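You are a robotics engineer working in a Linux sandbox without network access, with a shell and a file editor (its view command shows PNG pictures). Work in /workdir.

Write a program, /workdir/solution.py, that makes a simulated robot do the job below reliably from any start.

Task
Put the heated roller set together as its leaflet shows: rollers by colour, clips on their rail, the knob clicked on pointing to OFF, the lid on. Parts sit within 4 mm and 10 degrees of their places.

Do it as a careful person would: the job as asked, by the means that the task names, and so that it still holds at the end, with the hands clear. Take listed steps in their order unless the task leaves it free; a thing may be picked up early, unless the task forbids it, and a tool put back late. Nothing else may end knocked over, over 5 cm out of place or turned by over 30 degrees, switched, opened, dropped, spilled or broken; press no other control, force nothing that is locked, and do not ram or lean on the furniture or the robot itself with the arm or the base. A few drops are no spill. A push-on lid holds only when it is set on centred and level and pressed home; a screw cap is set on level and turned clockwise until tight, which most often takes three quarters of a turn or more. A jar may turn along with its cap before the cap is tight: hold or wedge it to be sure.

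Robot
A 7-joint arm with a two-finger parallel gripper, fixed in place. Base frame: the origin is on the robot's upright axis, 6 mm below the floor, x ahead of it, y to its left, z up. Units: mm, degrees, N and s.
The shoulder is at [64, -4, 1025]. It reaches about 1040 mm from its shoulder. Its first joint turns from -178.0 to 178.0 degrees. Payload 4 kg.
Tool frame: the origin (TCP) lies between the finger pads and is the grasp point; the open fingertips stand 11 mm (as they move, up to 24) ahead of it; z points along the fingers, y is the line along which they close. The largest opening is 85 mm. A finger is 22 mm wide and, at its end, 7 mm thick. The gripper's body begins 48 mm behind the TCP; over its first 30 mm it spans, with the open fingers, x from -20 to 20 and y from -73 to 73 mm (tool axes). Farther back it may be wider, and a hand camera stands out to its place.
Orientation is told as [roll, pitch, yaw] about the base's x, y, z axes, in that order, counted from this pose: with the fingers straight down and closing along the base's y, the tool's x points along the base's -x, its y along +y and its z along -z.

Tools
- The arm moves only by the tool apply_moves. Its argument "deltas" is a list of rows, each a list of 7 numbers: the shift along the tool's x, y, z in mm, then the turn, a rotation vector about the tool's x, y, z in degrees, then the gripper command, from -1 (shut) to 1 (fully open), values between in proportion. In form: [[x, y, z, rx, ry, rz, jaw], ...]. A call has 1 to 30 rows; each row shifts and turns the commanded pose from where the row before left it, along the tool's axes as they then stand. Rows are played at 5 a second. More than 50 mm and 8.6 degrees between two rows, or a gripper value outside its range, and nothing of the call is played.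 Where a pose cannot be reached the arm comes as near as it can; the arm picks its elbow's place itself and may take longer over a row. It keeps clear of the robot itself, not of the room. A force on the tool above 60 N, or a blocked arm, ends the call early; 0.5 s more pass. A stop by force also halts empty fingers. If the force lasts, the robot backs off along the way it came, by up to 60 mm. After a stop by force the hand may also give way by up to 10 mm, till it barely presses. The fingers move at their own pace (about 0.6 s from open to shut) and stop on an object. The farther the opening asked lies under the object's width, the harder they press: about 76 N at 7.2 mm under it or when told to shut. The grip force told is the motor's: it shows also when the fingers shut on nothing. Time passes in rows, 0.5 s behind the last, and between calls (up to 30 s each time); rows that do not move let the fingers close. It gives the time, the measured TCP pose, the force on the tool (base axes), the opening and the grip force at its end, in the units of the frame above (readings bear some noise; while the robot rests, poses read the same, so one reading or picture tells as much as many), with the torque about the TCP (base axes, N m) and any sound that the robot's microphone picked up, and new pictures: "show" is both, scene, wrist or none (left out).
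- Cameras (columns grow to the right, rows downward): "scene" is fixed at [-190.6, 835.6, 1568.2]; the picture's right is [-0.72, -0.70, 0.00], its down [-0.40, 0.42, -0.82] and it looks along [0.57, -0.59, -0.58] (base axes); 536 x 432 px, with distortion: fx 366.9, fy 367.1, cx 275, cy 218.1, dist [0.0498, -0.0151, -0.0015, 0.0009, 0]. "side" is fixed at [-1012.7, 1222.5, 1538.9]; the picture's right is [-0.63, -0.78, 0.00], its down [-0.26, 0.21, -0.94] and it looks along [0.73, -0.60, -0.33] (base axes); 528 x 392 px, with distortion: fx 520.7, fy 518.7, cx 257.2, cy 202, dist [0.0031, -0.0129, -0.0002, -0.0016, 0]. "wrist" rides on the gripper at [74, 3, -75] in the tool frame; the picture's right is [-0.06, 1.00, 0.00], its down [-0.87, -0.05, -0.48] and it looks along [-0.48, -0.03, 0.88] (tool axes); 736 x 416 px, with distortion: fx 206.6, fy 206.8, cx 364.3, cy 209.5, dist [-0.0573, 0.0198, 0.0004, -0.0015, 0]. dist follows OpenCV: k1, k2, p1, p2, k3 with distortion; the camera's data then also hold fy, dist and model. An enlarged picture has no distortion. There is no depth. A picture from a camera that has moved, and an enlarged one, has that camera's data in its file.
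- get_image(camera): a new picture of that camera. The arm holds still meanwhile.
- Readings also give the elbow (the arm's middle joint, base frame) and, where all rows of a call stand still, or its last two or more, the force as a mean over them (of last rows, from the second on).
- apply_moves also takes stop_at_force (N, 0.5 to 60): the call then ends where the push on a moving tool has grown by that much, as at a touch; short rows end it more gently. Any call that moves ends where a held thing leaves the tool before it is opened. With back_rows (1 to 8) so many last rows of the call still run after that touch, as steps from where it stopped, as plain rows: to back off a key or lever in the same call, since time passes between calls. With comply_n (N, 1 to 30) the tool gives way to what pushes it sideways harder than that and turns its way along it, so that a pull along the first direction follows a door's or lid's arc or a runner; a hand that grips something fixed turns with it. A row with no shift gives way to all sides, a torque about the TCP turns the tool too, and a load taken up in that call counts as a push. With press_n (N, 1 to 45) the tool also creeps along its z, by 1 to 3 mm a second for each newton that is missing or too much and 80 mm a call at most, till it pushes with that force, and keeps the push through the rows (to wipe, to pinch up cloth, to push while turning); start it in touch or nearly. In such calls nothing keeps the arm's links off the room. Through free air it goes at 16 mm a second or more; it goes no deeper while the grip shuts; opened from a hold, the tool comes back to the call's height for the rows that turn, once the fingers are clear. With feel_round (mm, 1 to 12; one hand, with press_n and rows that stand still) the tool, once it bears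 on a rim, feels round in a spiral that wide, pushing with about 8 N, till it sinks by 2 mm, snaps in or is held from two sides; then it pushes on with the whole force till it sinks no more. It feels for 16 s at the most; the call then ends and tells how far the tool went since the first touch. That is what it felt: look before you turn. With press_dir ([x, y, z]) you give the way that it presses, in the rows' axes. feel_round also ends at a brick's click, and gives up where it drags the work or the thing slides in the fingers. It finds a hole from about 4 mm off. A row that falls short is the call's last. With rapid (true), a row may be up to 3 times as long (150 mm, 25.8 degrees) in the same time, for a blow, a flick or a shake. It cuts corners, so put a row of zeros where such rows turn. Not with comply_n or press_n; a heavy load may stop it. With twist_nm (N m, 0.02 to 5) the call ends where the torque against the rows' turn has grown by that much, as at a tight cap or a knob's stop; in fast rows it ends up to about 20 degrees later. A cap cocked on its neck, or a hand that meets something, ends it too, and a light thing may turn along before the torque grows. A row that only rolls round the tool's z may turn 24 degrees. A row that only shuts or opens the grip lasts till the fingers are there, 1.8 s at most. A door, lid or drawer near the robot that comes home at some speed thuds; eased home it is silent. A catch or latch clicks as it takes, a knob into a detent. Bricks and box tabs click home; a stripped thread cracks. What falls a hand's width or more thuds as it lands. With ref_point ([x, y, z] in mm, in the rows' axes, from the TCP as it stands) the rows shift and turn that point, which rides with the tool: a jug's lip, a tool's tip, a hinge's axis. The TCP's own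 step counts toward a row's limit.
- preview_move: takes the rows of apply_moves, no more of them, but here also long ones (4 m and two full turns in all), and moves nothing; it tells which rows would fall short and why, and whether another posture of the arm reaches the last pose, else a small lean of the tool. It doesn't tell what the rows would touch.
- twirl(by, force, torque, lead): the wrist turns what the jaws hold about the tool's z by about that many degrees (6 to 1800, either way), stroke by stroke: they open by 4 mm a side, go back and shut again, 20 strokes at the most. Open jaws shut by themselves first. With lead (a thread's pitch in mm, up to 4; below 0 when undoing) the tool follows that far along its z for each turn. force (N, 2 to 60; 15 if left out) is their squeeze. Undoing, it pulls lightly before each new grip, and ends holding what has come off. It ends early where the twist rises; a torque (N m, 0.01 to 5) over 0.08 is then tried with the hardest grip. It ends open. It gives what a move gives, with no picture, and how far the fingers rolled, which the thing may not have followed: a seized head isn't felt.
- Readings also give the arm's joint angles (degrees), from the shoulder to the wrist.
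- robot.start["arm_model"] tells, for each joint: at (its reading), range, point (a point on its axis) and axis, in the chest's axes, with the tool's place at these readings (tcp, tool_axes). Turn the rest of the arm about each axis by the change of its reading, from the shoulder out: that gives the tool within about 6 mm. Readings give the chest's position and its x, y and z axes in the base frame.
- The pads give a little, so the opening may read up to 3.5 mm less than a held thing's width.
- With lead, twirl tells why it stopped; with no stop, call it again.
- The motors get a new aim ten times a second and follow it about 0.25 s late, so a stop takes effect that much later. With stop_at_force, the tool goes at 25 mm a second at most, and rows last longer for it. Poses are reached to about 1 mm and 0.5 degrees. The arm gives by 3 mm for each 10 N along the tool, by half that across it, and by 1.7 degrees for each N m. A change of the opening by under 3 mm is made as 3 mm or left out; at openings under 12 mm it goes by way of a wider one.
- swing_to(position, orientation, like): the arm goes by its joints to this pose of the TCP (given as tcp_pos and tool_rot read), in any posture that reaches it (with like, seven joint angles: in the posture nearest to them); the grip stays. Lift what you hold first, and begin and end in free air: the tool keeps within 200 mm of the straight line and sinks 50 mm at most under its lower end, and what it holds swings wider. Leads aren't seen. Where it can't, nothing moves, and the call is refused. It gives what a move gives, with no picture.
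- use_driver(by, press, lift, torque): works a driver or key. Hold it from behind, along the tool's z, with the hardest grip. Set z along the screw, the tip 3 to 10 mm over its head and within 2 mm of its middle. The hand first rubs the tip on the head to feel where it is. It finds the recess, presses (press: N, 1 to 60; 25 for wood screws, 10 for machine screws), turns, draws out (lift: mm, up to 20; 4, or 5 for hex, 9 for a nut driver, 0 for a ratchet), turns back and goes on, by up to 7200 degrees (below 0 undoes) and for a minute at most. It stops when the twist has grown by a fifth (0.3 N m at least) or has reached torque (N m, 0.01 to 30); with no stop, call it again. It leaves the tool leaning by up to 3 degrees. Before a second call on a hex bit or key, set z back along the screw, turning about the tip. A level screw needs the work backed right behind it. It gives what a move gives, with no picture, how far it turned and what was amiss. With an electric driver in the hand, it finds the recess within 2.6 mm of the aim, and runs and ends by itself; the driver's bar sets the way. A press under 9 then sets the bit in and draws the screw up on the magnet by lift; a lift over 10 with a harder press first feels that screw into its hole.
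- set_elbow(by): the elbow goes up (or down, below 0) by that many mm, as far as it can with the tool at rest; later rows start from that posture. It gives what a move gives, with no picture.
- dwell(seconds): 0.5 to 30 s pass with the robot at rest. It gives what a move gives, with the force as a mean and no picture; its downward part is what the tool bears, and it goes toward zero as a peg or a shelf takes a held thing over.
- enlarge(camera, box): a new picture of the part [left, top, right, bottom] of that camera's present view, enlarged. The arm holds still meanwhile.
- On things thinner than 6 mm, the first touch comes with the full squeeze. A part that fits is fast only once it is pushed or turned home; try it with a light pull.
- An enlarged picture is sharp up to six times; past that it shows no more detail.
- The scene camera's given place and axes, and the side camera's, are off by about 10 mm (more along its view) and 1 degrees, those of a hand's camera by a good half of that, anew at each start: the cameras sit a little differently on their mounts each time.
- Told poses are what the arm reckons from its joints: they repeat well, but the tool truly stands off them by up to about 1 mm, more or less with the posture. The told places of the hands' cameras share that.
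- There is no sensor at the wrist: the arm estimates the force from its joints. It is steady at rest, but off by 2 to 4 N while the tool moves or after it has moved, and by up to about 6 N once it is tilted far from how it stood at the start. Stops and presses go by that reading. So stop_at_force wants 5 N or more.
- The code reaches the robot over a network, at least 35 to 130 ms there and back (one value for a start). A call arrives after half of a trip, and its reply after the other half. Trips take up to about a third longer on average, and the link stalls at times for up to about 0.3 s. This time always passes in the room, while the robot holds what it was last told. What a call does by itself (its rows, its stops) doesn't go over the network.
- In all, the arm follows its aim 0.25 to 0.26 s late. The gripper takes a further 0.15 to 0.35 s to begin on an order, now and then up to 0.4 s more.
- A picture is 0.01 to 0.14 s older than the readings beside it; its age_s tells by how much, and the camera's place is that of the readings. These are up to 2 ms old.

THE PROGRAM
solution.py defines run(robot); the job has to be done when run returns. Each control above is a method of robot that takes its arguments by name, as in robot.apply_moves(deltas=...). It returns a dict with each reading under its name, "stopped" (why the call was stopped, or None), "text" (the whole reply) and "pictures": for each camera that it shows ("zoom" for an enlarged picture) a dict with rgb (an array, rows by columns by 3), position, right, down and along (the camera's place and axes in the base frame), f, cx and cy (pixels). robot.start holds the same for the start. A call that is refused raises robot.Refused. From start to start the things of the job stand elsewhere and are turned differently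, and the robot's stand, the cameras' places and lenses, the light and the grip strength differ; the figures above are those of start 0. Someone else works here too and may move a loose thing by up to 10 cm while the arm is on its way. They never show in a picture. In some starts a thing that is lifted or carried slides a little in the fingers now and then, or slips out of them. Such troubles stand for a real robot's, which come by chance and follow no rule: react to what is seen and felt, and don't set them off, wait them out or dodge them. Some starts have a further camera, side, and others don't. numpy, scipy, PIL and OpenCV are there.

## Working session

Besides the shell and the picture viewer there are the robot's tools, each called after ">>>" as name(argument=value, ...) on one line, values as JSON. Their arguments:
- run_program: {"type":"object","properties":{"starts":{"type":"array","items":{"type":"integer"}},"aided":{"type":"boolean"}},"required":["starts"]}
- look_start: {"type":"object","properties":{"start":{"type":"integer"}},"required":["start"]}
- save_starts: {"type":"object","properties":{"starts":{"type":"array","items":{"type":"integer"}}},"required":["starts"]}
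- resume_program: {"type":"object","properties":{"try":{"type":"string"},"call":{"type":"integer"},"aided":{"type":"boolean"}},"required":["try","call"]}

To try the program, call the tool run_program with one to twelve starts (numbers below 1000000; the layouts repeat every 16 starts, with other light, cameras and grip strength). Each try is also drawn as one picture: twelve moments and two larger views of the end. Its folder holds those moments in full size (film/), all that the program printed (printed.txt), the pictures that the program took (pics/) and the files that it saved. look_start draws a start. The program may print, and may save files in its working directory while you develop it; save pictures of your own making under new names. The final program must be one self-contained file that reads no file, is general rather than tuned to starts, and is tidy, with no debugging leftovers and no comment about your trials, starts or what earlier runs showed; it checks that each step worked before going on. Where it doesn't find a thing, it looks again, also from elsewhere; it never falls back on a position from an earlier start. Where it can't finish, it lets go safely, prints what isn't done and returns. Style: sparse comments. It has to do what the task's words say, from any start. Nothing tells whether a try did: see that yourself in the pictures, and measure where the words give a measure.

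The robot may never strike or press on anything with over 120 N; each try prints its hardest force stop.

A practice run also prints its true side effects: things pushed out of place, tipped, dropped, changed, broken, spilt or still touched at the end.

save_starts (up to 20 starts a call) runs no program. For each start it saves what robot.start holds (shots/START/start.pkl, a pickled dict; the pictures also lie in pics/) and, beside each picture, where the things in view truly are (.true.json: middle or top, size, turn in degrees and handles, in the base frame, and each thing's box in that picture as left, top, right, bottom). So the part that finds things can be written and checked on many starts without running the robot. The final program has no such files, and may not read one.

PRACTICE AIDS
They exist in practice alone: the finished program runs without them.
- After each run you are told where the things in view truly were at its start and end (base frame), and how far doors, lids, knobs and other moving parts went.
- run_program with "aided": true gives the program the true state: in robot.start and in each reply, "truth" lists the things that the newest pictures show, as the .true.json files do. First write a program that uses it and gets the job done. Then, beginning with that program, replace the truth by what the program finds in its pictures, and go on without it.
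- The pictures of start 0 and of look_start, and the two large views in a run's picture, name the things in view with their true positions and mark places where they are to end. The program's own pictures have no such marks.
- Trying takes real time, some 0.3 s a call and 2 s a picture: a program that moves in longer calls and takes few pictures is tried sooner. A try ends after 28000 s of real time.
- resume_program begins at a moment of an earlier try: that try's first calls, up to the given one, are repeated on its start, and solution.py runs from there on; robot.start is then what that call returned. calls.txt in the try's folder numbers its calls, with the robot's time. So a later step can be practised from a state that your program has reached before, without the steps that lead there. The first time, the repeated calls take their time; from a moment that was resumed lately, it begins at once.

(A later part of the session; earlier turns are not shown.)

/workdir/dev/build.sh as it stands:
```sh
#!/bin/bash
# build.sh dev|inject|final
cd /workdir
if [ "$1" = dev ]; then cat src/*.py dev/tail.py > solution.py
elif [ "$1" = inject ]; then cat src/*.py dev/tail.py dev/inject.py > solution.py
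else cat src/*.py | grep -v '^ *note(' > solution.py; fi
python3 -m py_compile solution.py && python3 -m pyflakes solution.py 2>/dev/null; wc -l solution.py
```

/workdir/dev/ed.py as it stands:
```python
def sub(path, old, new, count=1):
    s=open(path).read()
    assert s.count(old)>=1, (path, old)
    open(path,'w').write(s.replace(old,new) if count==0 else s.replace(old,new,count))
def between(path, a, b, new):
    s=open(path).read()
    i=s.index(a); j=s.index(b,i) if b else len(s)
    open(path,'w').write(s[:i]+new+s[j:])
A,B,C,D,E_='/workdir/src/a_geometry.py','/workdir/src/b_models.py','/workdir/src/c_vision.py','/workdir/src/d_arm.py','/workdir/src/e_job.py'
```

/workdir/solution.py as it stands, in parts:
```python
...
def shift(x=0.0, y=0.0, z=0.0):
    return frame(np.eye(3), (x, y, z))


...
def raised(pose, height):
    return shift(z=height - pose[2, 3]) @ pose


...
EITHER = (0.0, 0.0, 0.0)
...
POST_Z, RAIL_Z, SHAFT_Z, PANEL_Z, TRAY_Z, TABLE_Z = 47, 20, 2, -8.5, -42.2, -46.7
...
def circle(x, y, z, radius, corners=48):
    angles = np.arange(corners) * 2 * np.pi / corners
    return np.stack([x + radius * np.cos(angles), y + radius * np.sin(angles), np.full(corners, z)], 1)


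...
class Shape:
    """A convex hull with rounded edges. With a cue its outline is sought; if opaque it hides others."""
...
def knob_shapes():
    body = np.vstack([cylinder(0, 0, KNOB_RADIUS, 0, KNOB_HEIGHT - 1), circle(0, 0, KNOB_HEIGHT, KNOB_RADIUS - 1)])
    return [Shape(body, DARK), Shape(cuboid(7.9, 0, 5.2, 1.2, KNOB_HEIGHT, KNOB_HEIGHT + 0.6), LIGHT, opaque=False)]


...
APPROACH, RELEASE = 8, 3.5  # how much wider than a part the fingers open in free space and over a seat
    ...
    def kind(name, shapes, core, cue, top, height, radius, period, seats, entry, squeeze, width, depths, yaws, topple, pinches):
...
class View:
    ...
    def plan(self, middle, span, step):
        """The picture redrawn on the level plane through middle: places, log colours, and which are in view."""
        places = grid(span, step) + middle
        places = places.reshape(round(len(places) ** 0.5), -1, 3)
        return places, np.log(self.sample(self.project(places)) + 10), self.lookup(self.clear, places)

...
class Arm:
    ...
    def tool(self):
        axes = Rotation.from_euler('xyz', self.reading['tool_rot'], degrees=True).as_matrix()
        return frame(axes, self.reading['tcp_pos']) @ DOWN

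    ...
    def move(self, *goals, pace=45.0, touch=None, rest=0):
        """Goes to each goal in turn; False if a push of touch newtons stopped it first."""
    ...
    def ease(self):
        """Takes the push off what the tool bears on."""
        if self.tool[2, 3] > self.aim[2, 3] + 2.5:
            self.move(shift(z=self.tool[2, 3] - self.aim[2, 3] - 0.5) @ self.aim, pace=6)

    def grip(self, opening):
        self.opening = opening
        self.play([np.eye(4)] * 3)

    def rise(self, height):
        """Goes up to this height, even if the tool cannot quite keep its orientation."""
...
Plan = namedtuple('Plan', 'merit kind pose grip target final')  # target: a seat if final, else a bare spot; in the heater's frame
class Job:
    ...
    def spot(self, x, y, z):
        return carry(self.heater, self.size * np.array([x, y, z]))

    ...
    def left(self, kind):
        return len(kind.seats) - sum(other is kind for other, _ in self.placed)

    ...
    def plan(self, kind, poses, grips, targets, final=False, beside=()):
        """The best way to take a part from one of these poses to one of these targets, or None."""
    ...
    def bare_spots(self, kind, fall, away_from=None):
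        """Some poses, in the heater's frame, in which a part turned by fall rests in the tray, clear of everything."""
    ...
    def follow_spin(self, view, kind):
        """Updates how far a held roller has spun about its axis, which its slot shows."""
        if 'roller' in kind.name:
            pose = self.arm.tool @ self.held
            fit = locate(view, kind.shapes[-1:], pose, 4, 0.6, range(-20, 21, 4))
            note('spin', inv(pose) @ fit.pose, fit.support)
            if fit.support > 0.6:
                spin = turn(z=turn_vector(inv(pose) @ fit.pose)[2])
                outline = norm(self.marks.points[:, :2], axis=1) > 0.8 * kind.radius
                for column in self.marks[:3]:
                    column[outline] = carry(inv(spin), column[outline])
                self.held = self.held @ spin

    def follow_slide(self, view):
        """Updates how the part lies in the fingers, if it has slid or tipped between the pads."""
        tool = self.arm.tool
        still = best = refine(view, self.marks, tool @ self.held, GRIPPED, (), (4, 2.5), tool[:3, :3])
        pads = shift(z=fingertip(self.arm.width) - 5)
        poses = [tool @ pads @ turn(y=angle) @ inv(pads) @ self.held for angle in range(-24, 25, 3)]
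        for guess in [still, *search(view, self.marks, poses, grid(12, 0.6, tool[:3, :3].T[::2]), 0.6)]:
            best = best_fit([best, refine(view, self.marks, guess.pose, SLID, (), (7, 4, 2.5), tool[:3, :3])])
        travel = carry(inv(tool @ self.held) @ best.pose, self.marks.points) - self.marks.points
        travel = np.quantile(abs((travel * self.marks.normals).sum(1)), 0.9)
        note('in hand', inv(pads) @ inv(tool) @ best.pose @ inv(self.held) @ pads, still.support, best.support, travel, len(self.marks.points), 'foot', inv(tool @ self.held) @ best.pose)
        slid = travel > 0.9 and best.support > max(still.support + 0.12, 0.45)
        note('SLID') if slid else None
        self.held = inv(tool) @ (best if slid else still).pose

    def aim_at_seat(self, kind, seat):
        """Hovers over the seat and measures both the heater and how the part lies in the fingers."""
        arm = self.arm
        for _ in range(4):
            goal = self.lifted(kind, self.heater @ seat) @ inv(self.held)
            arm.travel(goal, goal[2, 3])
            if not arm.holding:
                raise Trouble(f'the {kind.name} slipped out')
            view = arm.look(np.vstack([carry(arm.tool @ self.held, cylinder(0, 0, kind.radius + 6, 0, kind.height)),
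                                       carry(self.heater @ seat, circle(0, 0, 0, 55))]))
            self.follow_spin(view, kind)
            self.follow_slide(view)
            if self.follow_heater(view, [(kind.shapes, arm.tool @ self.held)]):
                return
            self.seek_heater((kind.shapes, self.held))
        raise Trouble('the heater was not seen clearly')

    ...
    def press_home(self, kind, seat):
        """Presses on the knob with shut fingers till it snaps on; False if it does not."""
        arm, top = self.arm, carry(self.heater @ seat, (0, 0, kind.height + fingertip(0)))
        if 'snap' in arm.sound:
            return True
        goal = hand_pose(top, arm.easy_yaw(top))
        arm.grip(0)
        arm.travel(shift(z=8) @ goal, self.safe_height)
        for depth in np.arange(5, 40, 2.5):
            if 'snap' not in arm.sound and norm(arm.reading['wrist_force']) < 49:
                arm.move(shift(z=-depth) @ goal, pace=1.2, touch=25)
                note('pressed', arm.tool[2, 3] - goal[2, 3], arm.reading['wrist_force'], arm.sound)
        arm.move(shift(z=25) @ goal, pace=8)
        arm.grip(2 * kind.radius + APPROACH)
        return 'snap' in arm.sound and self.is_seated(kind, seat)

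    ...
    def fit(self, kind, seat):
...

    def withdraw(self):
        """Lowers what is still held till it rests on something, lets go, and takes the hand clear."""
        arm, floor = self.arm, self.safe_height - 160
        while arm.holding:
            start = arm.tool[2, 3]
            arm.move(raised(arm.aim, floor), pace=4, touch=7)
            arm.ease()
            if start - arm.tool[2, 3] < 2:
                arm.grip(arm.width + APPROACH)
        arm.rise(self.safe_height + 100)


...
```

View /tmp/m.png

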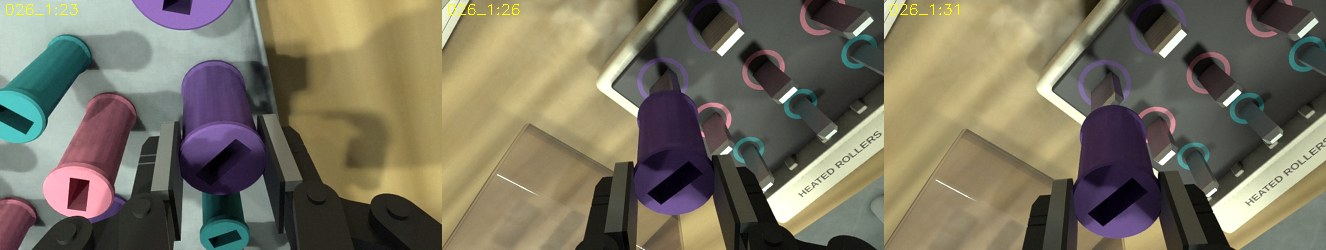

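```bash
cd /workdir && cat > /tmp/e.py <<'E'
exec(open('/workdir/dev/ed.py').read())
sub(E_,"""            self.follow_slide(view)
""","""            if self.follow_slide(view):
                self.follow_spin(view, kind)
""")
sub(E_,"""        self.held = inv(tool) @ (best if slid else still).pose
""","""        self.held = inv(tool) @ (best if slid else still).pose
        return slid
""")
sub(E_,'"""Updates how the part lies in the fingers, if it has slid or tipped between the pads."""','"""Updates how the part lies in the fingers; True if it has slid or tipped between the pads."""')
sub(E_,"""            if fit.support > 0.6:
                spin =""","""            if fit.support > 0.5:
                spin =""")
sub(E_,"['wrist_force']) < 49","['wrist_force']) < 51")
E
python3 /tmp/e.py; dev/build.sh final; python3 -m pyflakes solution.py; awk 'length>120{n++} length>130{print FILENAME":"FNR": "length} END{print n}' solution.py; grep -n 'note\|print' solution.py; python3 - <<'E'
import ast,re,collections
s=open('/workdir/solution.py').read(); t=ast.parse(s)
words=collections.Counter(re.findall(r'\w+',s))
for n in ast.walk(t):
    if isinstance(n,(ast.FunctionDef,ast.ClassDef)) and words[n.name]<2: print('unused def',n.name)
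    if isinstance(n,ast.Attribute) and isinstance(n.ctx,ast.Store) and words[n.attr]<2: print('unused attr',n.attr)
for n in t.body:
    if isinstance(n,ast.Assign):
        for x in ast.walk(n.targets[0]):
            if isinstance(x,ast.Name) and words[x.id]<2: print('unused const',x.id)
for f in ast.walk(t):
    if isinstance(f,ast.FunctionDef):
        st={x.id for x in ast.walk(f) if isinstance(x,ast.Name) and isinstance(x.ctx,ast.Store)}|{a.arg for a in f.args.args}
        ld={x.id for x in ast.walk(f) if isinstance(x,ast.Name) and isinstance(x.ctx,ast.Load)}
        u=st-ld-{'_','self'}
        if u: print(f.name,u)
E
```

```text
1490 solution.py
24
583:def imprint(view, shapes, pose, blockers=()):
740:    contrast = inside * (values - ndimage.percentile_filter(values, 85, footprint=ring))
1225:        rest, footprint = resting(kind, fall), grid(0.5, 0.125) * (high - low) + (0, 0, 7)
1229:        bare = np.flatnonzero(clearances([carry(spot, footprint) for spot in spots], self.obstacles(), 8.0) > 7)
1318:        self.held, self.marks = inv(tool) @ fit.pose, imprint(view, kind.shapes, fit.pose, others)
1488:            print(f'Stopped: {trouble}.')
1490:    print('Not done: ' + ', '.join(missing) + '.' if missing else 'The set is put together.')
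unused def run
python3.13: No module named pyflakes
```

```bash
cd /workdir && for f in src/*.py; do awk 'length>122 && !/^ *note\(/{print substr(FILENAME,5,1)":"FNR": "$0}' $f | sed 's/:  */: /'; done
```

```text
b:111: ends = [np.vstack([rectangle(end * x, y, z, 0, half) for x, y, z in line]) for *line, half in profiles for end in (-1, 1)]
b:122: return [Shape(knob_shapes()[0].points, EITHER), *(Shape(circle(0, 0, z, r), cue, opaque=False) for z, r, cue in rings)]
b:152: pieces = (((0, 11, 7), (38, 11, 7)), ((4, 7, 8), (9, 7, 14.5), (33, 7, 14.5)), ((33, 9, 14.5), (52, 14, 31), (70, 19, 34)))
b:202: Kind = namedtuple('Kind', 'name shapes top height radius period seats entry squeeze grips core hull round topple side_grips')
b:244: def kind(name, shapes, core, cue, top, height, radius, period, seats, entry, squeeze, width, depths, yaws, topple, pinches):
b:247: return Kind(name, shapes, [Shape(size * points, cue) for points, cue in top], size * height, size * radius, period,
b:266: (shift(z=12), 13, (0, 180)), *((shift(x, 0, 19.7) @ turn(x=90), CLIP_HEIGHT, (0, 180)) for x in (0, 6))])
c:298: """Camera mount, heater pose and size of the set from views with their nominal heater poses; also each view's misfit."""
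d:150: return self.move(*(raised(pose, height) for pose in (self.aim, goal) if pose[2, 3] < height - 1), goal, rest=2)
e:3: Plan = namedtuple('Plan', 'merit kind pose grip target final')  # target: a seat if final, else a bare spot; in the heater's frame
e:127: for x, y, twist, enough in ((300, -40, 60, 0.72), (300, -40, 0, 0.64), (380, 60, -50, 0.56), (-300, -40, 0, 0.48)):
e:160: for x, y, twist in ((-300, -40, 0), (-300, -40, -50), (-380, 60, 0), (-330, -160, 40), (0, -200, 0), (300, -40, 0)):
e:177: """Takes stock of the standing parts, then yields each stray one round these places that a close look bears out."""
e:251: return Plan(total.max(), kind, poses[pose], grips[grip], targets[target], final) if total.max() > -np.inf else None
e:282: return self.plan(kind, [pose], kind.grips + kind.side_grips, self.bare_spots(kind, np.eye(4), away_from), beside=beside)
e:508: return [(kind, seat) for kind in self.kinds for seat in kind.seats if all(seat is not done for _, done in self.placed)]
```

```bash
cd /workdir && cat > /tmp/e.py <<'E'
exec(open('/workdir/dev/ed.py').read())
sub(B,"for x, y, z in line]) for *line, half in profiles","for x, y, z in line])\n            for *line, half in profiles")
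sub(B,"    return [Shape(knob_shapes()[0].points, EITHER), *(Shape(circle(0, 0, z, r), cue, opaque=False) for z, r, cue in rings)]",
"    faces = [Shape(circle(0, 0, z, radius), cue, opaque=False) for z, radius, cue in rings]\n    return [Shape(knob_shapes()[0].points, EITHER), *faces]")
sub(B,"(38, 11, 7)), ((4, 7, 8), (9, 7, 14.5), (33, 7, 14.5)), ((33,","(38, 11, 7)),\n              ((4, 7, 8), (9, 7, 14.5), (33, 7, 14.5)),\n              ((33,")
sub(B,"seats entry squeeze grips core hull round topple side_grips')","seats entry squeeze grips '\n                          'core hull round topple side_grips')")
sub(B,"seats, entry, squeeze, width, depths, yaws, topple, pinches):","seats, entry,\n             squeeze, width, depths, yaws, topple, pinches):")
sub(B,"""for points, cue in top], size * height, size * radius, period,
""","""for points, cue in top],
                    size * height, size * radius, period,
""")
sub(B,"(shift(z=12), 13, (0, 180)), *((shift","(shift(z=12), 13, (0, 180)),\n                         *((shift")
sub(C,'"""Camera mount, heater pose and size of the set from views with their nominal heater poses; also each view\'s misfit."""','"""From views and their nominal heater poses: camera mount, heater pose, size of the set, each view\'s misfit."""')
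sub(D,"""            try:
                return self.move(*(raised(pose, height) for pose in (self.aim, goal) if pose[2, 3] < height - 1), goal, rest=2)
""","""            corners = [raised(pose, height) for pose in (self.aim, goal) if pose[2, 3] < height - 1]
            try:
                return self.move(*corners, goal, rest=2)
""")
sub(E_,"Plan = namedtuple('Plan', 'merit kind pose grip target final')  # target: a seat if final, else a bare spot; in the heater's frame",
"# The target, in the heater's frame, is a seat if the plan is final, else a bare spot in the tray.\nPlan = namedtuple('Plan', 'merit kind pose grip target final')")
sub(E_,"        for x, y, twist, enough in ((300, -40, 60, 0.72), (300, -40, 0, 0.64), (380, 60, -50, 0.56), (-300, -40, 0, 0.48)):",
"        looks = ((300, -40, 60, 0.72), (300, -40, 0, 0.64), (380, 60, -50, 0.56), (-300, -40, 0, 0.48))\n        for x, y, twist, enough in looks:")
sub(E_,"        for x, y, twist in ((-300, -40, 0), (-300, -40, -50), (-380, 60, 0), (-330, -160, 40), (0, -200, 0), (300, -40, 0)):",
"        looks = ((-300, -40, 0), (-300, -40, -50), (-380, 60, 0), (-330, -160, 40), (0, -200, 0), (300, -40, 0))\n        for x, y, twist in looks:")
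sub(E_,"then yields each stray one round these places that a close look bears out.","then yields the pose of each stray one found round these places.")
sub(E_,"        return Plan(total.max(), kind, poses[pose], grips[grip], targets[target], final) if total.max() > -np.inf else None",
"        merit = total.max()\n        return Plan(merit, kind, poses[pose], grips[grip], targets[target], final) if merit > -np.inf else None")
sub(E_,"        return self.plan(kind, [pose], kind.grips + kind.side_grips, self.bare_spots(kind, np.eye(4), away_from), beside=beside)",
"        spots = self.bare_spots(kind, np.eye(4), away_from)\n        return self.plan(kind, [pose], kind.grips + kind.side_grips, spots, beside=beside)")
sub(E_,"for seat in kind.seats if all(seat is not done","for seat in kind.seats\n                if all(seat is not done")
between(E_,"    def withdraw(",None,'''    def empty_hand(self):
        """Lowers what is still held till it rests on something, and lets go."""
        arm = self.arm
        while arm.holding:
            start = arm.tool[2, 3]
            arm.move(raised(arm.aim, self.spot(0, 0, TABLE_Z)[2]), pace=4, touch=7)
            arm.ease()
            if start - arm.tool[2, 3] < 2:
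                arm.grip(arm.width + APPROACH)

    def withdraw(self):
        self.arm.rise(self.safe_height + 100)


def run(robot):
    job = Job(robot)
    for step in (job.assemble, job.empty_hand, job.withdraw):
        try:
            step()
        except (Trouble, robot.Refused, ValueError, cv2.error) as trouble:
            print(f'Stopped: {trouble}.')
    missing = [f'{job.left(kind)} x {kind.name}' for kind in job.kinds if job.left(kind)]
    print('Not done: ' + ', '.join(missing) + '.' if missing else 'The set is put together.')
''')
E
python3 /tmp/e.py; dev/build.sh final; awk 'length>120{print FNR": "$0}' solution.py | sed 's/:  */: /'; cat dev/ends.py
```

```text
1507 solution.py
200: shapes += [Shape(np.vstack(wing), LIGHT, 1.0), Shape(cuboid(0, side * 4.8, 11, 1.75, 9.9, 18.3, 0.6), LIGHT, 0.6)]
548: contrast = np.where(edges.cues.any(1)[:, None], -(relative * edges.cues[:, None]).sum(2), norm(relative, axis=2) / 2)
560: """Fits a model's pose to one view or several. Its support is the share of its edges that the worst view bears out."""
726: fine = cv2.fillConvexPoly(np.zeros((255, 255), np.float32), np.rint(5 * outline + 127).astype(np.int32), 1.0)
743: """Places where a patch of a part's size and colour stands out against all that lies round it, with their contrast."""
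808: return best_fit([fit for fit in fits if tilt(fit.pose) > 5 and clearances([carry(fit.pose, inner)], blockers) > -2.6])
883: @ turn(*(lean0 + t * (lean1 - lean0))) @ DOWN) for t in np.cumsum(strides) / strides.sum()]
1172: views = [self.look_for(kind, spot, kind.radius + 65, kind.radius + 190, twist, -3) for twist in (50, -50)]
import sys,glob,cv2,numpy as np,re,os
# last picture of each try (lid check)
ims=[]
for run in sorted(glob.glob(f'/workdir/runs/{sys.argv[1]}*'),key=lambda r:int(r.split('start')[-1])):
    fs=sorted(glob.glob(run+'/pics/*_zoom.png'),key=lambda f:int(os.path.basename(f).split('_')[0]))
    for k in map(int,sys.argv[3:]):
        im=cv2.imread(fs[k]); w=int(sys.argv[2]); im=cv2.resize(im,(w,int(w*416/736)),interpolation=cv2.INTER_AREA)
        cv2.putText(im,run.split('start')[-1],(4,14),0,0.5,(0,255,255),1); ims.append(im)
c=1472//int(sys.argv[2])
while len(ims)%c: ims.append(ims[0]*0)
cv2.imwrite('/tmp/m.png',np.vstack([np.hstack(ims[i:i+c]) for i in range(0,len(ims),c)]))
```

```bash
cd /workdir && ls && ls src dev && awk 'length>120 {print FILENAME": "FNR": "length": "$0}' src/*.py && cat dev/build.sh
```

```text
__pycache__
dev
pics
runs
shots
solution.py
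src
start0
dev:
base.py
build.sh
digest.py
ed.py
ends.py
events.py
geo.py
h1.pkl
h2.pkl
inhand.py
inject.py
lean.py
lib.py
mont.py
moved.py
offline.py
show.py
slides.py
spin.py
spots.py
src_012
src_015
src_017
stitch.py
stray.py
survey.py
t1.py
t2.py
t3.py
t4.py
t5.py
t6.py
t7.py
t8.py
tail.py

src:
a_geometry.py
b_models.py
c_vision.py
d_arm.py
e_job.py
src/b_models.py: 101: 122:         shapes += [Shape(np.vstack(wing), LIGHT, 1.0), Shape(cuboid(0, side * 4.8, 11, 1.75, 9.9, 18.3, 0.6), LIGHT, 0.6)]
src/c_vision.py: 162: 121:     contrast = np.where(edges.cues.any(1)[:, None], -(relative * edges.cues[:, None]).sum(2), norm(relative, axis=2) / 2)
src/c_vision.py: 174: 122:     """Fits a model's pose to one view or several. Its support is the share of its edges that the worst view bears out."""
src/c_vision.py: 340: 121:             fine = cv2.fillConvexPoly(np.zeros((255, 255), np.float32), np.rint(5 * outline + 127).astype(np.int32), 1.0)
src/c_vision.py: 357: 122:     """Places where a patch of a part's size and colour stands out against all that lies round it, with their contrast."""
src/c_vision.py: 423: 122:     return best_fit([fit for fit in fits if tilt(fit.pose) > 5 and clearances([carry(fit.pose, inner)], blockers) > -2.6])
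src/d_arm.py: 65: 121:                               @ turn(*(lean0 + t * (lean1 - lean0))) @ DOWN) for t in np.cumsum(strides) / strides.sum()]
src/e_job.py: 191: 122:                 views = [self.look_for(kind, spot, kind.radius + 65, kind.radius + 190, twist, -3) for twist in (50, -50)]
src/e_job.py: 194: 144:                 note('EVENT stray', kind.name, carry(inv(self.heater) @ fit.pose, kind.hull.middle).round(), round(tilt(fit.pose)), fit.support)
src/e_job.py: 253: 140:         note('plan', final, grips[grip].pose, grips[grip].cost, picking[pose, 0, grip], placing[target, grip], total.max(), targets[target])
src/e_job.py: 351: 125:         note('gripped', inv(goal) @ arm.tool, arm.width - grip.width, arm.reading['grip_force'], arm.reading['joint angles'])
src/e_job.py: 386: 186:         note('in hand', inv(pads) @ inv(tool) @ best.pose @ inv(self.held) @ pads, still.support, best.support, travel, len(self.marks.points), 'foot', inv(tool @ self.held) @ best.pose)
src/e_job.py: 419: 167:         note('inserted', arm.tool[2, 3] - goal[2, 3] < 3, 'gap', arm.tool[2, 3] - goal[2, 3], inv(goal @ self.held) @ arm.tool @ self.held, arm.reading['wrist_force'])
src/e_job.py: 434: 121:         note('EVENT set down', inv(pose) @ arm.tool @ self.held, arm.reading['wrist_force'], arm.reading['joint angles'])
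#!/bin/bash
# build.sh dev|inject|final
cd /workdir
if [ "$1" = dev ]; then cat src/*.py dev/tail.py > solution.py
elif [ "$1" = inject ]; then cat src/*.py dev/tail.py dev/inject.py > solution.py
else cat src/*.py | grep -v '^ *note(' > solution.py; fi
python3 -m py_compile solution.py && python3 -m pyflakes solution.py 2>/dev/null; wc -l solution.py
```

```bash
cd /workdir && sed -n 1,420p solution.py
```

```text
"""Puts the heated roller set together: rollers by colour, clips, knob, lid.

Every thing is found by fitting the edges of a small 3D model to pictures of the hand camera.
The heater's rings serve to calibrate that camera and to measure the size of the set.
"""
from collections import namedtuple
from functools import lru_cache
from itertools import product

import cv2
import numpy as np
from numpy.linalg import inv, norm
from scipy import ndimage
from scipy.optimize import least_squares
from scipy.spatial import ConvexHull
from scipy.spatial.transform import Rotation


class Trouble(Exception):
    """A step did not work."""


class OutOfReach(Trouble):
    """The arm fell short of a pose."""


# ---------------------------------------------------------------- poses (4 x 4, mm, degrees)

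def frame(axes, origin=(0, 0, 0)):
    pose = np.eye(4)
    pose[:3, :3], pose[:3, 3] = axes, origin
    return pose


def shift(x=0.0, y=0.0, z=0.0):
    return frame(np.eye(3), (x, y, z))


def turn(x=0.0, y=0.0, z=0.0):
    return frame(cv2.Rodrigues(np.radians([x, y, z]))[0])


def spun(pose, yaw):
    return frame((turn(z=yaw) @ pose)[:3, :3], pose[:3, 3])


def raised(pose, height):
    return shift(z=height - pose[2, 3]) @ pose


def carry(pose, points):
    return np.asarray(points, float) @ pose[:3, :3].T + pose[:3, 3]


def turn_vector(pose):
    return Rotation.from_matrix(pose[:3, :3]).as_rotvec(degrees=True)


def halfway(pose, other):
    return frame((pose @ turn(*turn_vector(inv(pose) @ other) / 2))[:3, :3], (pose + other)[:3, 3] / 2)


def apart(pose, other):
    return norm((pose - other)[:2, 3])


def bearing(vector):
    return np.degrees(np.arctan2(vector[1], vector[0]))


def wrap(angle, period=360):
    return (angle + period / 2) % period - period / 2


def unit(vectors):
    return vectors / np.maximum(norm(vectors, axis=-1, keepdims=True), 1e-9)


def tilt(pose):
    return float(np.degrees(np.arccos(np.clip(pose[2, 2], -1, 1))))


def grid(span, step, axes=((1, 0, 0), (0, 1, 0))):
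    ticks = np.arange(-round(span / step), round(span / step) + 1) * step
    return np.stack(np.meshgrid(*[ticks] * len(axes)), -1).reshape(-1, len(axes)) @ np.array(axes, float)


DOWN = frame(np.diag([-1.0, 1.0, -1.0]))


def hand_pose(position, yaw, lean=0.0):
    return shift(*position) @ turn(z=yaw) @ turn(y=lean) @ DOWN


def hand_yaw(poses):
    axes = poses @ DOWN
    return bearing((axes[..., 0, 0] + axes[..., 1, 1], axes[..., 1, 0] - axes[..., 0, 1]))


# ---------------------------------------------------------------- models, at the set's nominal size

# A cue weighs log R, G, B so that the inside of an outline scores higher than the outside.
LIGHT = (1 / 3, 1 / 3, 1 / 3)
DARK = (-1 / 3, -1 / 3, -1 / 3)
CREAM = (1.6, 0.1, -1.4)
EITHER = (0.0, 0.0, 0.0)

Row = namedtuple('Row', 'name cue hue y radius slot')
ROWS = (Row('purple roller', (0.2, -1.0, 0.8), 60, 52, 18.0, (12.0, 4.5)),
        Row('pink roller', (0.5, -1.0, 0.5), 28, 0, 14.5, (9.0, 4.0)),
        Row('teal roller', (-1.0, 0.5, 0.5), 182, -44, 11.5, (7.0, 3.5)))
POST_X = (-84, -28, 28, 84)
BAY_X = (-85, -51, -17, 17, 51, 85)
RAIL_Y, DECK_Y, SHAFT, TRAY_RAILS = -80, -9.25, (69.6, -125), (-74.5, -123)
POST_Z, RAIL_Z, SHAFT_Z, PANEL_Z, TRAY_Z, TABLE_Z = 47, 20, 2, -8.5, -42.2, -46.7
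ROLLER_HEIGHT, CLIP_HEIGHT, KNOB_HEIGHT, KNOB_RADIUS, LID_HEIGHT, HANDLE_TOP = 59.8, 39.3, 16, 13.5, 74.7, 98.6


def circle(x, y, z, radius, corners=48):
    angles = np.arange(corners) * 2 * np.pi / corners
    return np.stack([x + radius * np.cos(angles), y + radius * np.sin(angles), np.full(corners, z)], 1)


def cylinder(x, y, radius, low, high):
    return np.vstack([circle(x, y, low, radius), circle(x, y, high, radius)])


def rectangle(x, y, z, a, b):
    return np.array([[x - a, y - b, z], [x + a, y - b, z], [x + a, y + b, z], [x - a, y + b, z]], float)


def cuboid(x, y, a, b, low, high, rounding=0.0):
    a, b = a - rounding, b - rounding
    return np.vstack([rectangle(x, y, low + rounding / 2, a, b), rectangle(x, y, high - rounding, a, b)])


class Shape:
    """A convex hull with rounded edges. With a cue its outline is sought; if opaque it hides others."""

    def __init__(self, points, cue=None, rounding=0.0, opaque=True):
        self.points, self.cue, self.rounding, self.opaque = points, cue, rounding, opaque
        self.middle = (points.min(0) + points.max(0)) / 2
        self.extent = norm(points - self.middle, axis=1).max() + rounding
        self.solid = np.ptp(points, axis=0).min() > 0.9
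        if self.solid:
            self.planes = np.unique(ConvexHull(points).equations.round(5), axis=0)

    def hides(self, eye, points):
        lengths = norm(points - eye, axis=1)
        rays = (points - eye) / lengths[:, None]
        offset = self.middle - eye
        hidden = offset @ offset - (rays @ offset) ** 2 < self.extent ** 2
        if hidden.any():
            slopes = rays[hidden] @ self.planes[:, :3].T + 1e-12
            crossing = (self.rounding - self.planes[:, :3] @ eye - self.planes[:, 3]) / slopes
            enter = np.where(slopes < 0, crossing, 0).max(1)
            leave = np.where(slopes > 0, crossing, np.inf).min(1)
            hidden[hidden] = enter < np.minimum(leave, lengths[hidden] - 1.2)
        return hidden


def scaled(shapes, size):
    return [Shape(s.points * size, s.cue, s.rounding * size, s.opaque) for s in shapes]


def bounds(shapes, pose):
    """The lowest and the highest corner of the box round a model."""
    points = np.vstack([carry(pose, shape.points) + side * shape.rounding for shape in shapes for side in (-1, 1)])
    return points.min(0), points.max(0)


def heater_shapes():
    shapes = [Shape(cuboid(0, DECK_Y, 113.3, 88.6, PANEL_Z, 0, 1.2), DARK, 1.2, opaque=False),
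              Shape(cuboid(0, RAIL_Y, 103.9, 2.45, 0, RAIL_Z - 0.3, 0.8), LIGHT, 0.8),
              Shape(cylinder(*SHAFT, 2.85, PANEL_Z, SHAFT_Z), EITHER),
              Shape(cylinder(18, SHAFT[1], 2.8, PANEL_Z, PANEL_Z + 1.2), DARK, opaque=False)]
    shapes += [Shape(cuboid(34 * i, RAIL_Y, 3.85, 5, 0, 11.8, 0.8), LIGHT, 0.8) for i in range(-3, 4)]
    for row in ROWS:
        a, b = row.slot[0] - 0.6, row.slot[1] - 0.5
        for x in POST_X:
            tip = rectangle(x, row.y, POST_Z - 0.2, a - 1.75, b - 1.75)
            shapes += [Shape(circle(x, row.y, 0, row.radius + 1.5), row.cue, opaque=False),
                       Shape(circle(x, row.y, 0, row.radius - 2.15), tuple(-c for c in row.cue), opaque=False),
                       Shape(np.vstack([cuboid(x, row.y, a, b, 0, POST_Z - 5.4), tip])),
                       Shape(tip, LIGHT, opaque=False)]
    return shapes


def roller_shapes(row):
    radius, top = row.radius - 0.1, ROLLER_HEIGHT
    slots = [Shape(rectangle(0, 0, z, row.slot[0] - 0.05, row.slot[1] - 0.05), DARK, opaque=False) for z in (0, top)]
    return [Shape(cylinder(0, 0, radius, top - 4, top), row.cue), Shape(cylinder(0, 0, radius, 0, 4), row.cue),
            Shape(cylinder(0, 0, radius - 1.2, 3, top - 3), row.cue), *slots]


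def clip_shapes():
    shapes = [Shape(cuboid(0, 0, 11, 6.5, 18.3, 22.3, 0.7), LIGHT, 0.7)]
    for side in (-1, 1):
        wing = [rectangle(0, side * y, z, 8, 0.36) for y, z in ((4.75, 22.3), (7, CLIP_HEIGHT - 1))]
        shapes += [Shape(np.vstack(wing), LIGHT, 1.0), Shape(cuboid(0, side * 4.8, 11, 1.75, 9.9, 18.3, 0.6), LIGHT, 0.6)]
        shapes += [Shape(cuboid(x, side * 4.8, 2, 1.7, 0.4, 11, 0.6), LIGHT, 0.6) for x in (-9, -3, 3, 9)]
    return shapes


def clip_ends():
    profiles = [((11, 0, 18.3), (11, 0, 22.3), 6.5)]
    for side in (-1, 1):
        profiles += [((11, side * 4.8, 0.4), (11, side * 4.8, 18.3), 1.6),
                     ((9, side * 4.75, 22.3), (9, side * 7.4, CLIP_HEIGHT), 1.3)]
    ends = [np.vstack([rectangle(end * x, y, z, 0, half) for x, y, z in line])
            for *line, half in profiles for end in (-1, 1)]
    return [Shape(cuboid(0, 0, 8, 12, -4, CLIP_HEIGHT + 4))] + [Shape(points, LIGHT, opaque=False) for points in ends]


def knob_shapes():
    body = np.vstack([cylinder(0, 0, KNOB_RADIUS, 0, KNOB_HEIGHT - 1), circle(0, 0, KNOB_HEIGHT, KNOB_RADIUS - 1)])
    return [Shape(body, DARK), Shape(cuboid(7.9, 0, 5.2, 1.2, KNOB_HEIGHT, KNOB_HEIGHT + 0.6), LIGHT, opaque=False)]


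def knob_core():
    rings = ((0, 4.2, DARK), (0, KNOB_RADIUS - 0.6, EITHER), (KNOB_HEIGHT, KNOB_RADIUS - 1, EITHER))
    faces = [Shape(circle(0, 0, z, radius), cue, opaque=False) for z, radius, cue in rings]
    return [Shape(knob_shapes()[0].points, EITHER), *faces]


def tray_shapes():
    rim = np.vstack([circle(x, y, 15.7, 10, 16) for x, y, _ in rectangle(0, 0, 0, 117.5, 143)])
    return [Shape(rim, EITHER, opaque=False)] + [Shape(cuboid(-40, y, 69.5, 2.5, 4.5, 24), EITHER) for y in TRAY_RAILS]


def tray_walls():
    walls = ((0, 154.5, 131, 2), (0, -154.5, 131, 2), (129, 0, 2, 156), (-129, 0, 2, 156))
    return [Shape(cuboid(0, 0, 127, 153, -50, TRAY_Z - TABLE_Z - 1))] + [Shape(cuboid(*wall, 0, 16)) for wall in walls]


def lid_shapes():
    return [Shape(cuboid(0, 0, 118, 93, 0, LID_HEIGHT), DARK, opaque=False),
            Shape(rectangle(0, 0, 0, 115.8, 90.8), LIGHT, opaque=False),
            Shape(cuboid(0, 0, 34.3, 8.25, LID_HEIGHT, HANDLE_TOP, 3), EITHER, 3)]


LEAFLET_ZONE = Shape(np.vstack([rectangle(0, 260, 0, 260, 140), rectangle(0, 295, 190, 260, 105)]), opaque=False)


def fingertip(opening):
    """How far the fingertips stand ahead of the TCP."""
    return float(np.sqrt(57.15 ** 2 - (opening / 2 - 5.4) ** 2)) - 33.0


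def finger_sections(opening):
    """Cross sections of the fingers, from the tip back: pad, its backing, linkage."""
    tip = fingertip(opening)
    pieces = (((0, 11, 7), (38, 11, 7)),
              ((4, 7, 8), (9, 7, 14.5), (33, 7, 14.5)),
              ((33, 9, 14.5), (52, 14, 31), (70, 19, 34)))
    return [[rectangle(0, side * (opening + thick) / 2, tip - back, half, thick / 2) for back, half, thick in piece]
            for side in (-1, 1) for piece in pieces]


def finger_shapes(opening):
    return [Shape(np.vstack(piece), rounding=0.3) for piece in finger_sections(opening)]


@lru_cache(maxsize=None)
def finger_points(opening):
    rings = [low + share * (high - low) for piece in finger_sections(opening)
             for low, high in zip(piece, piece[1:]) for share in (0, 0.25, 0.6)]
    return np.vstack([ring + share * (np.roll(ring, 1, 0) - ring) for ring in rings for share in (0, 0.25, 0.5, 0.75)])


# The middles of balls that fill the gripper's body, the camera and the wrist.
BALL = 8
HAND_BALLS = np.vstack([*product((-12, 0, 12), np.linspace(-65, 65, 10), (-56, -70)),
                        *product((58, 74, 90), np.linspace(-27, 27, 4), (-68, -94)),
                        *(circle(0, 0, z, 37, 14) for z in range(-86, -140, -16)),
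                        *(circle(0, 0, z, 47, 14) for z in range(-150, -360, -30))])


def clearances(clouds, models, limit=6.0):
    """For each cloud of points, how near it comes to any of the models, up to a limit."""
    def close_to(shapes, points):
        low, high = bounds(shapes, np.eye(4))
        return np.flatnonzero(((points > low - limit) & (points < high + limit)).all(1))

    points = np.reshape(clouds, (-1, 3))
    gaps = np.full(len(points), limit)
    for shapes, pose in models:
        local = carry(inv(pose), points)
        about = close_to(shapes, local)
        for shape in (s for s in shapes if s.solid and about.size):
            near = about[close_to([shape], local[about])]
            heights = local[near] @ shape.planes[:, :3].T + shape.planes[:, 3]
            gaps[near] = np.minimum(gaps[near], heights.max(1) - shape.rounding)
    return gaps.reshape(len(clouds), -1).min(1)


def hand_clearances(tools, openings, models):
    fingers = [carry(tool, finger_points(opening)) for tool, opening in zip(tools, openings)]
    balls = [carry(tool, HAND_BALLS) for tool in tools]
    return np.minimum(clearances(fingers, models), clearances(balls, models, BALL + 6.0) - BALL)


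APPROACH, RELEASE = 8, 3.5  # how much wider than a part the fingers open in free space and over a seat
Grip = namedtuple('Grip', 'pose width cost')
Kind = namedtuple('Kind', 'name shapes top height radius period seats entry squeeze grips '
                          'core hull round topple side_grips')


def top_grips(height, width, depths, yaws):
    """Leaning and shallow grips cost more, and so do the yaws at which a roller is apt to spin between the pads."""
    return [Grip(hand_pose((0, 0, height - depth / 2), yaw, lean) @ shift(z=depth / 2 - fingertip(width)),
                 width, 0.06 * lean + 0.25 * (depths[0] - depth) + 1.5 * (yaw % 90 in (30, 60)))
            for yaw in yaws for lean in range(0, 56, 11) for depth in depths]


def side_grips(pinch, width, yaws):
    return [Grip(pinch @ hand_pose((0, 0, 0), yaw, lean) @ shift(aside, 0, depth - fingertip(width)),
                 width, 0.02 * abs(lean - 15) + 0.1 * abs(aside) + 0.3 * (7 - depth))
            for yaw in yaws for lean in range(-180, 180, 10) for aside in (-6, 0, 6) for depth in (7, 4.5, 2.5)]


def outlines(kind, pose):
    """The shapes by which a part is known in this pose."""
    return kind.core if (tilt(pose) > 5 if kind.round else abs(pose[2, 0]) > 0.8) else kind.shapes


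def resting(kind, fall):
    """The pose of a part that is turned by fall and rests on the ground with its middle over the origin."""
    low, high = bounds(kind.shapes, fall)
    return shift(*-(low + high)[:2] / 2, -low[2]) @ fall


def tumbles(kind, step):
    """The ways in which a part may lie, step degrees apart, with the middle of its hull at the origin."""
    rolls = [0] if kind.round else range(0, 180, step)
    return [turn(z=yaw) @ turn(y=lean) @ turn(z=roll) @ shift(*-kind.hull.middle)
            for lean in range(0, kind.topple + 1, step) for roll in (rolls if lean % 180 else [0])
            for yaw in range(0, 360, step)]


def make_kinds(size):
    """The parts in the leaflet's order.

    top: two figures on the part's top; period: its symmetry; seats: its places in the heater's frame;
    entry: how far over its seat it begins to slide on; width, depths, yaws: how it is gripped from above.
    After a fall it is known by its core shapes, leans by topple at the most, and is gripped at one of its pinches.
    """
    def kind(name, shapes, core, cue, top, height, radius, period, seats, entry,
             squeeze, width, depths, yaws, topple, pinches):
        shapes, core = scaled(shapes, size), scaled(core, size)
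        hull = Shape(np.vstack([shape.points for shape in core if shape.cue]), cue, core[0].rounding)
        return Kind(name, shapes, [Shape(size * points, cue) for points, cue in top],
                    size * height, size * radius, period,
                    [frame(seat[:3, :3], size * seat[:3, 3]) for seat in seats], size * entry, squeeze,
                    top_grips(size * height, size * width, depths, yaws), core, hull, yaws is all_round, topple,
                    [grip for pose, across, sides in pinches
                     for grip in side_grips(frame(pose[:3, :3], size * pose[:3, 3]), size * across, sides)])

    all_round = range(0, 360, 15)
    rollers = [kind(row.name, roller_shapes(row), roller_shapes(row)[:3], row.cue,
                    top=[(circle(0, 0, 0, row.radius), np.add(row.cue, 0.12)), (rectangle(0, 0, 0, *row.slot), DARK)],
                    height=ROLLER_HEIGHT, radius=row.radius, period=180,
                    seats=[shift(x, row.y) for x in POST_X], entry=POST_Z,
                    squeeze=5.5, width=2 * row.radius, depths=(16, 11), yaws=all_round, topple=90,
                    pinches=[*((shift(z=z), 2 * row.radius, (0, 180)) for z in (54, 44, 33)),
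                             (shift(z=30) @ turn(x=90), ROLLER_HEIGHT, (0,))]) for row in ROWS]
    clip = kind('clip', clip_shapes(), clip_ends(), LIGHT,
                top=[(rectangle(0, y, 0, 9, 1.4), LIGHT) for y in (-7, 7)],
                height=CLIP_HEIGHT, radius=12, period=180, seats=[shift(x, RAIL_Y, 2) for x in BAY_X], entry=RAIL_Z - 2,
                squeeze=5, width=18, depths=(11, 8, 6), yaws=(90, 270), topple=180,
                pinches=[(shift(z=23), 22, (90, 270)), (shift(z=10), 22, (90, 270)), (shift(z=31), 16, (0, 180)),
                         (shift(z=12), 13, (0, 180)),
                         *((shift(x, 0, 19.7) @ turn(x=90), CLIP_HEIGHT, (0, 180)) for x in (0, 6))])
    knob = kind('knob', knob_shapes(), knob_core(), EITHER,
                top=[(circle(0, 0, 0, KNOB_RADIUS), DARK), (rectangle(7.9, 0, 0, 5.2, 1.3), LIGHT)],
                height=KNOB_HEIGHT, radius=KNOB_RADIUS, period=360,
                seats=[shift(*SHAFT, PANEL_Z + 0.5) @ turn(z=180)], entry=SHAFT_Z - PANEL_Z,
                squeeze=6.5, width=2 * KNOB_RADIUS, depths=(10, 8), yaws=all_round, topple=180,
                pinches=[(shift(z=z), 2 * KNOB_RADIUS, range(0, 360, 45)) for z in (10, 4)])
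    lid = kind('lid', lid_shapes(), lid_shapes()[2:], LIGHT, top=[],
               height=HANDLE_TOP, radius=150, period=180,
               seats=[shift(0, DECK_Y, PANEL_Z)], entry=-PANEL_Z,
               squeeze=9, width=17.7, depths=(15, 10), yaws=(0, 180), topple=30, pinches=[])
    return [*rollers, clip, knob, lid]


# ---------------------------------------------------------------- vision

Fit = namedtuple('Fit', 'pose support')
Edges = namedtuple('Edges', 'points normals tangents cues')

# How far a fit may stray from its guess: three shifts (mm) and three turns (degrees).
FREE = (30, 30, 30, 10, 10, 10)
STANDING = (10, 10, 0.3, 0.02, 0.02, 20)
UPRIGHT = (10, 10, 1.5, 0.02, 0.02, 20)
SEATED = (5, 5, 0.5, 0.5, 0.5, 10)
GROUNDED = (5, 5, 0.02, 0.02, 0.02, 10)
GRIPPED = (0.3, 2, 0.02, 0.02, 0.02, 0.02)
SLID = (5, 0.5, 5, 0.2, 10, 1)
CAMERA_PLAY = (0.5, 0.5, 0.5, 0.02, 0.02, 0.02)


class View:
    """A picture with its camera. mount corrects the camera's told pose."""

    def __init__(self, picture, mount=np.eye(4), blockers=()):
        self.rgb = np.asarray(picture['rgb'], np.float32)
        self.size = np.array(self.rgb.shape[1::-1])
        self.focal = np.array([picture['f'], picture.get('fy', picture['f'])], float)
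        self.centre = np.array([picture['cx'], picture['cy']], float)
        self.distortion = picture.get('dist')
        axes = np.array([picture['right'], picture['down'], picture['along']], float).T
        self.told = frame(Rotation.from_matrix(axes).as_matrix(), picture['position'])
        self.pose = self.told @ mount
        self.eye = self.pose[:3, 3]
        self.blockers, self.gradients = list(blockers), {}
        self.clear = ~self.covered(self.blockers, 4)
        smooth = cv2.GaussianBlur(self.rgb, (0, 0), sigmaX=0.7, sigmaY=1.4)
        self.grain = float(np.quantile(norm(smooth[:, 2:] - smooth[:, :-2], axis=2), 0.4)) / 2
```

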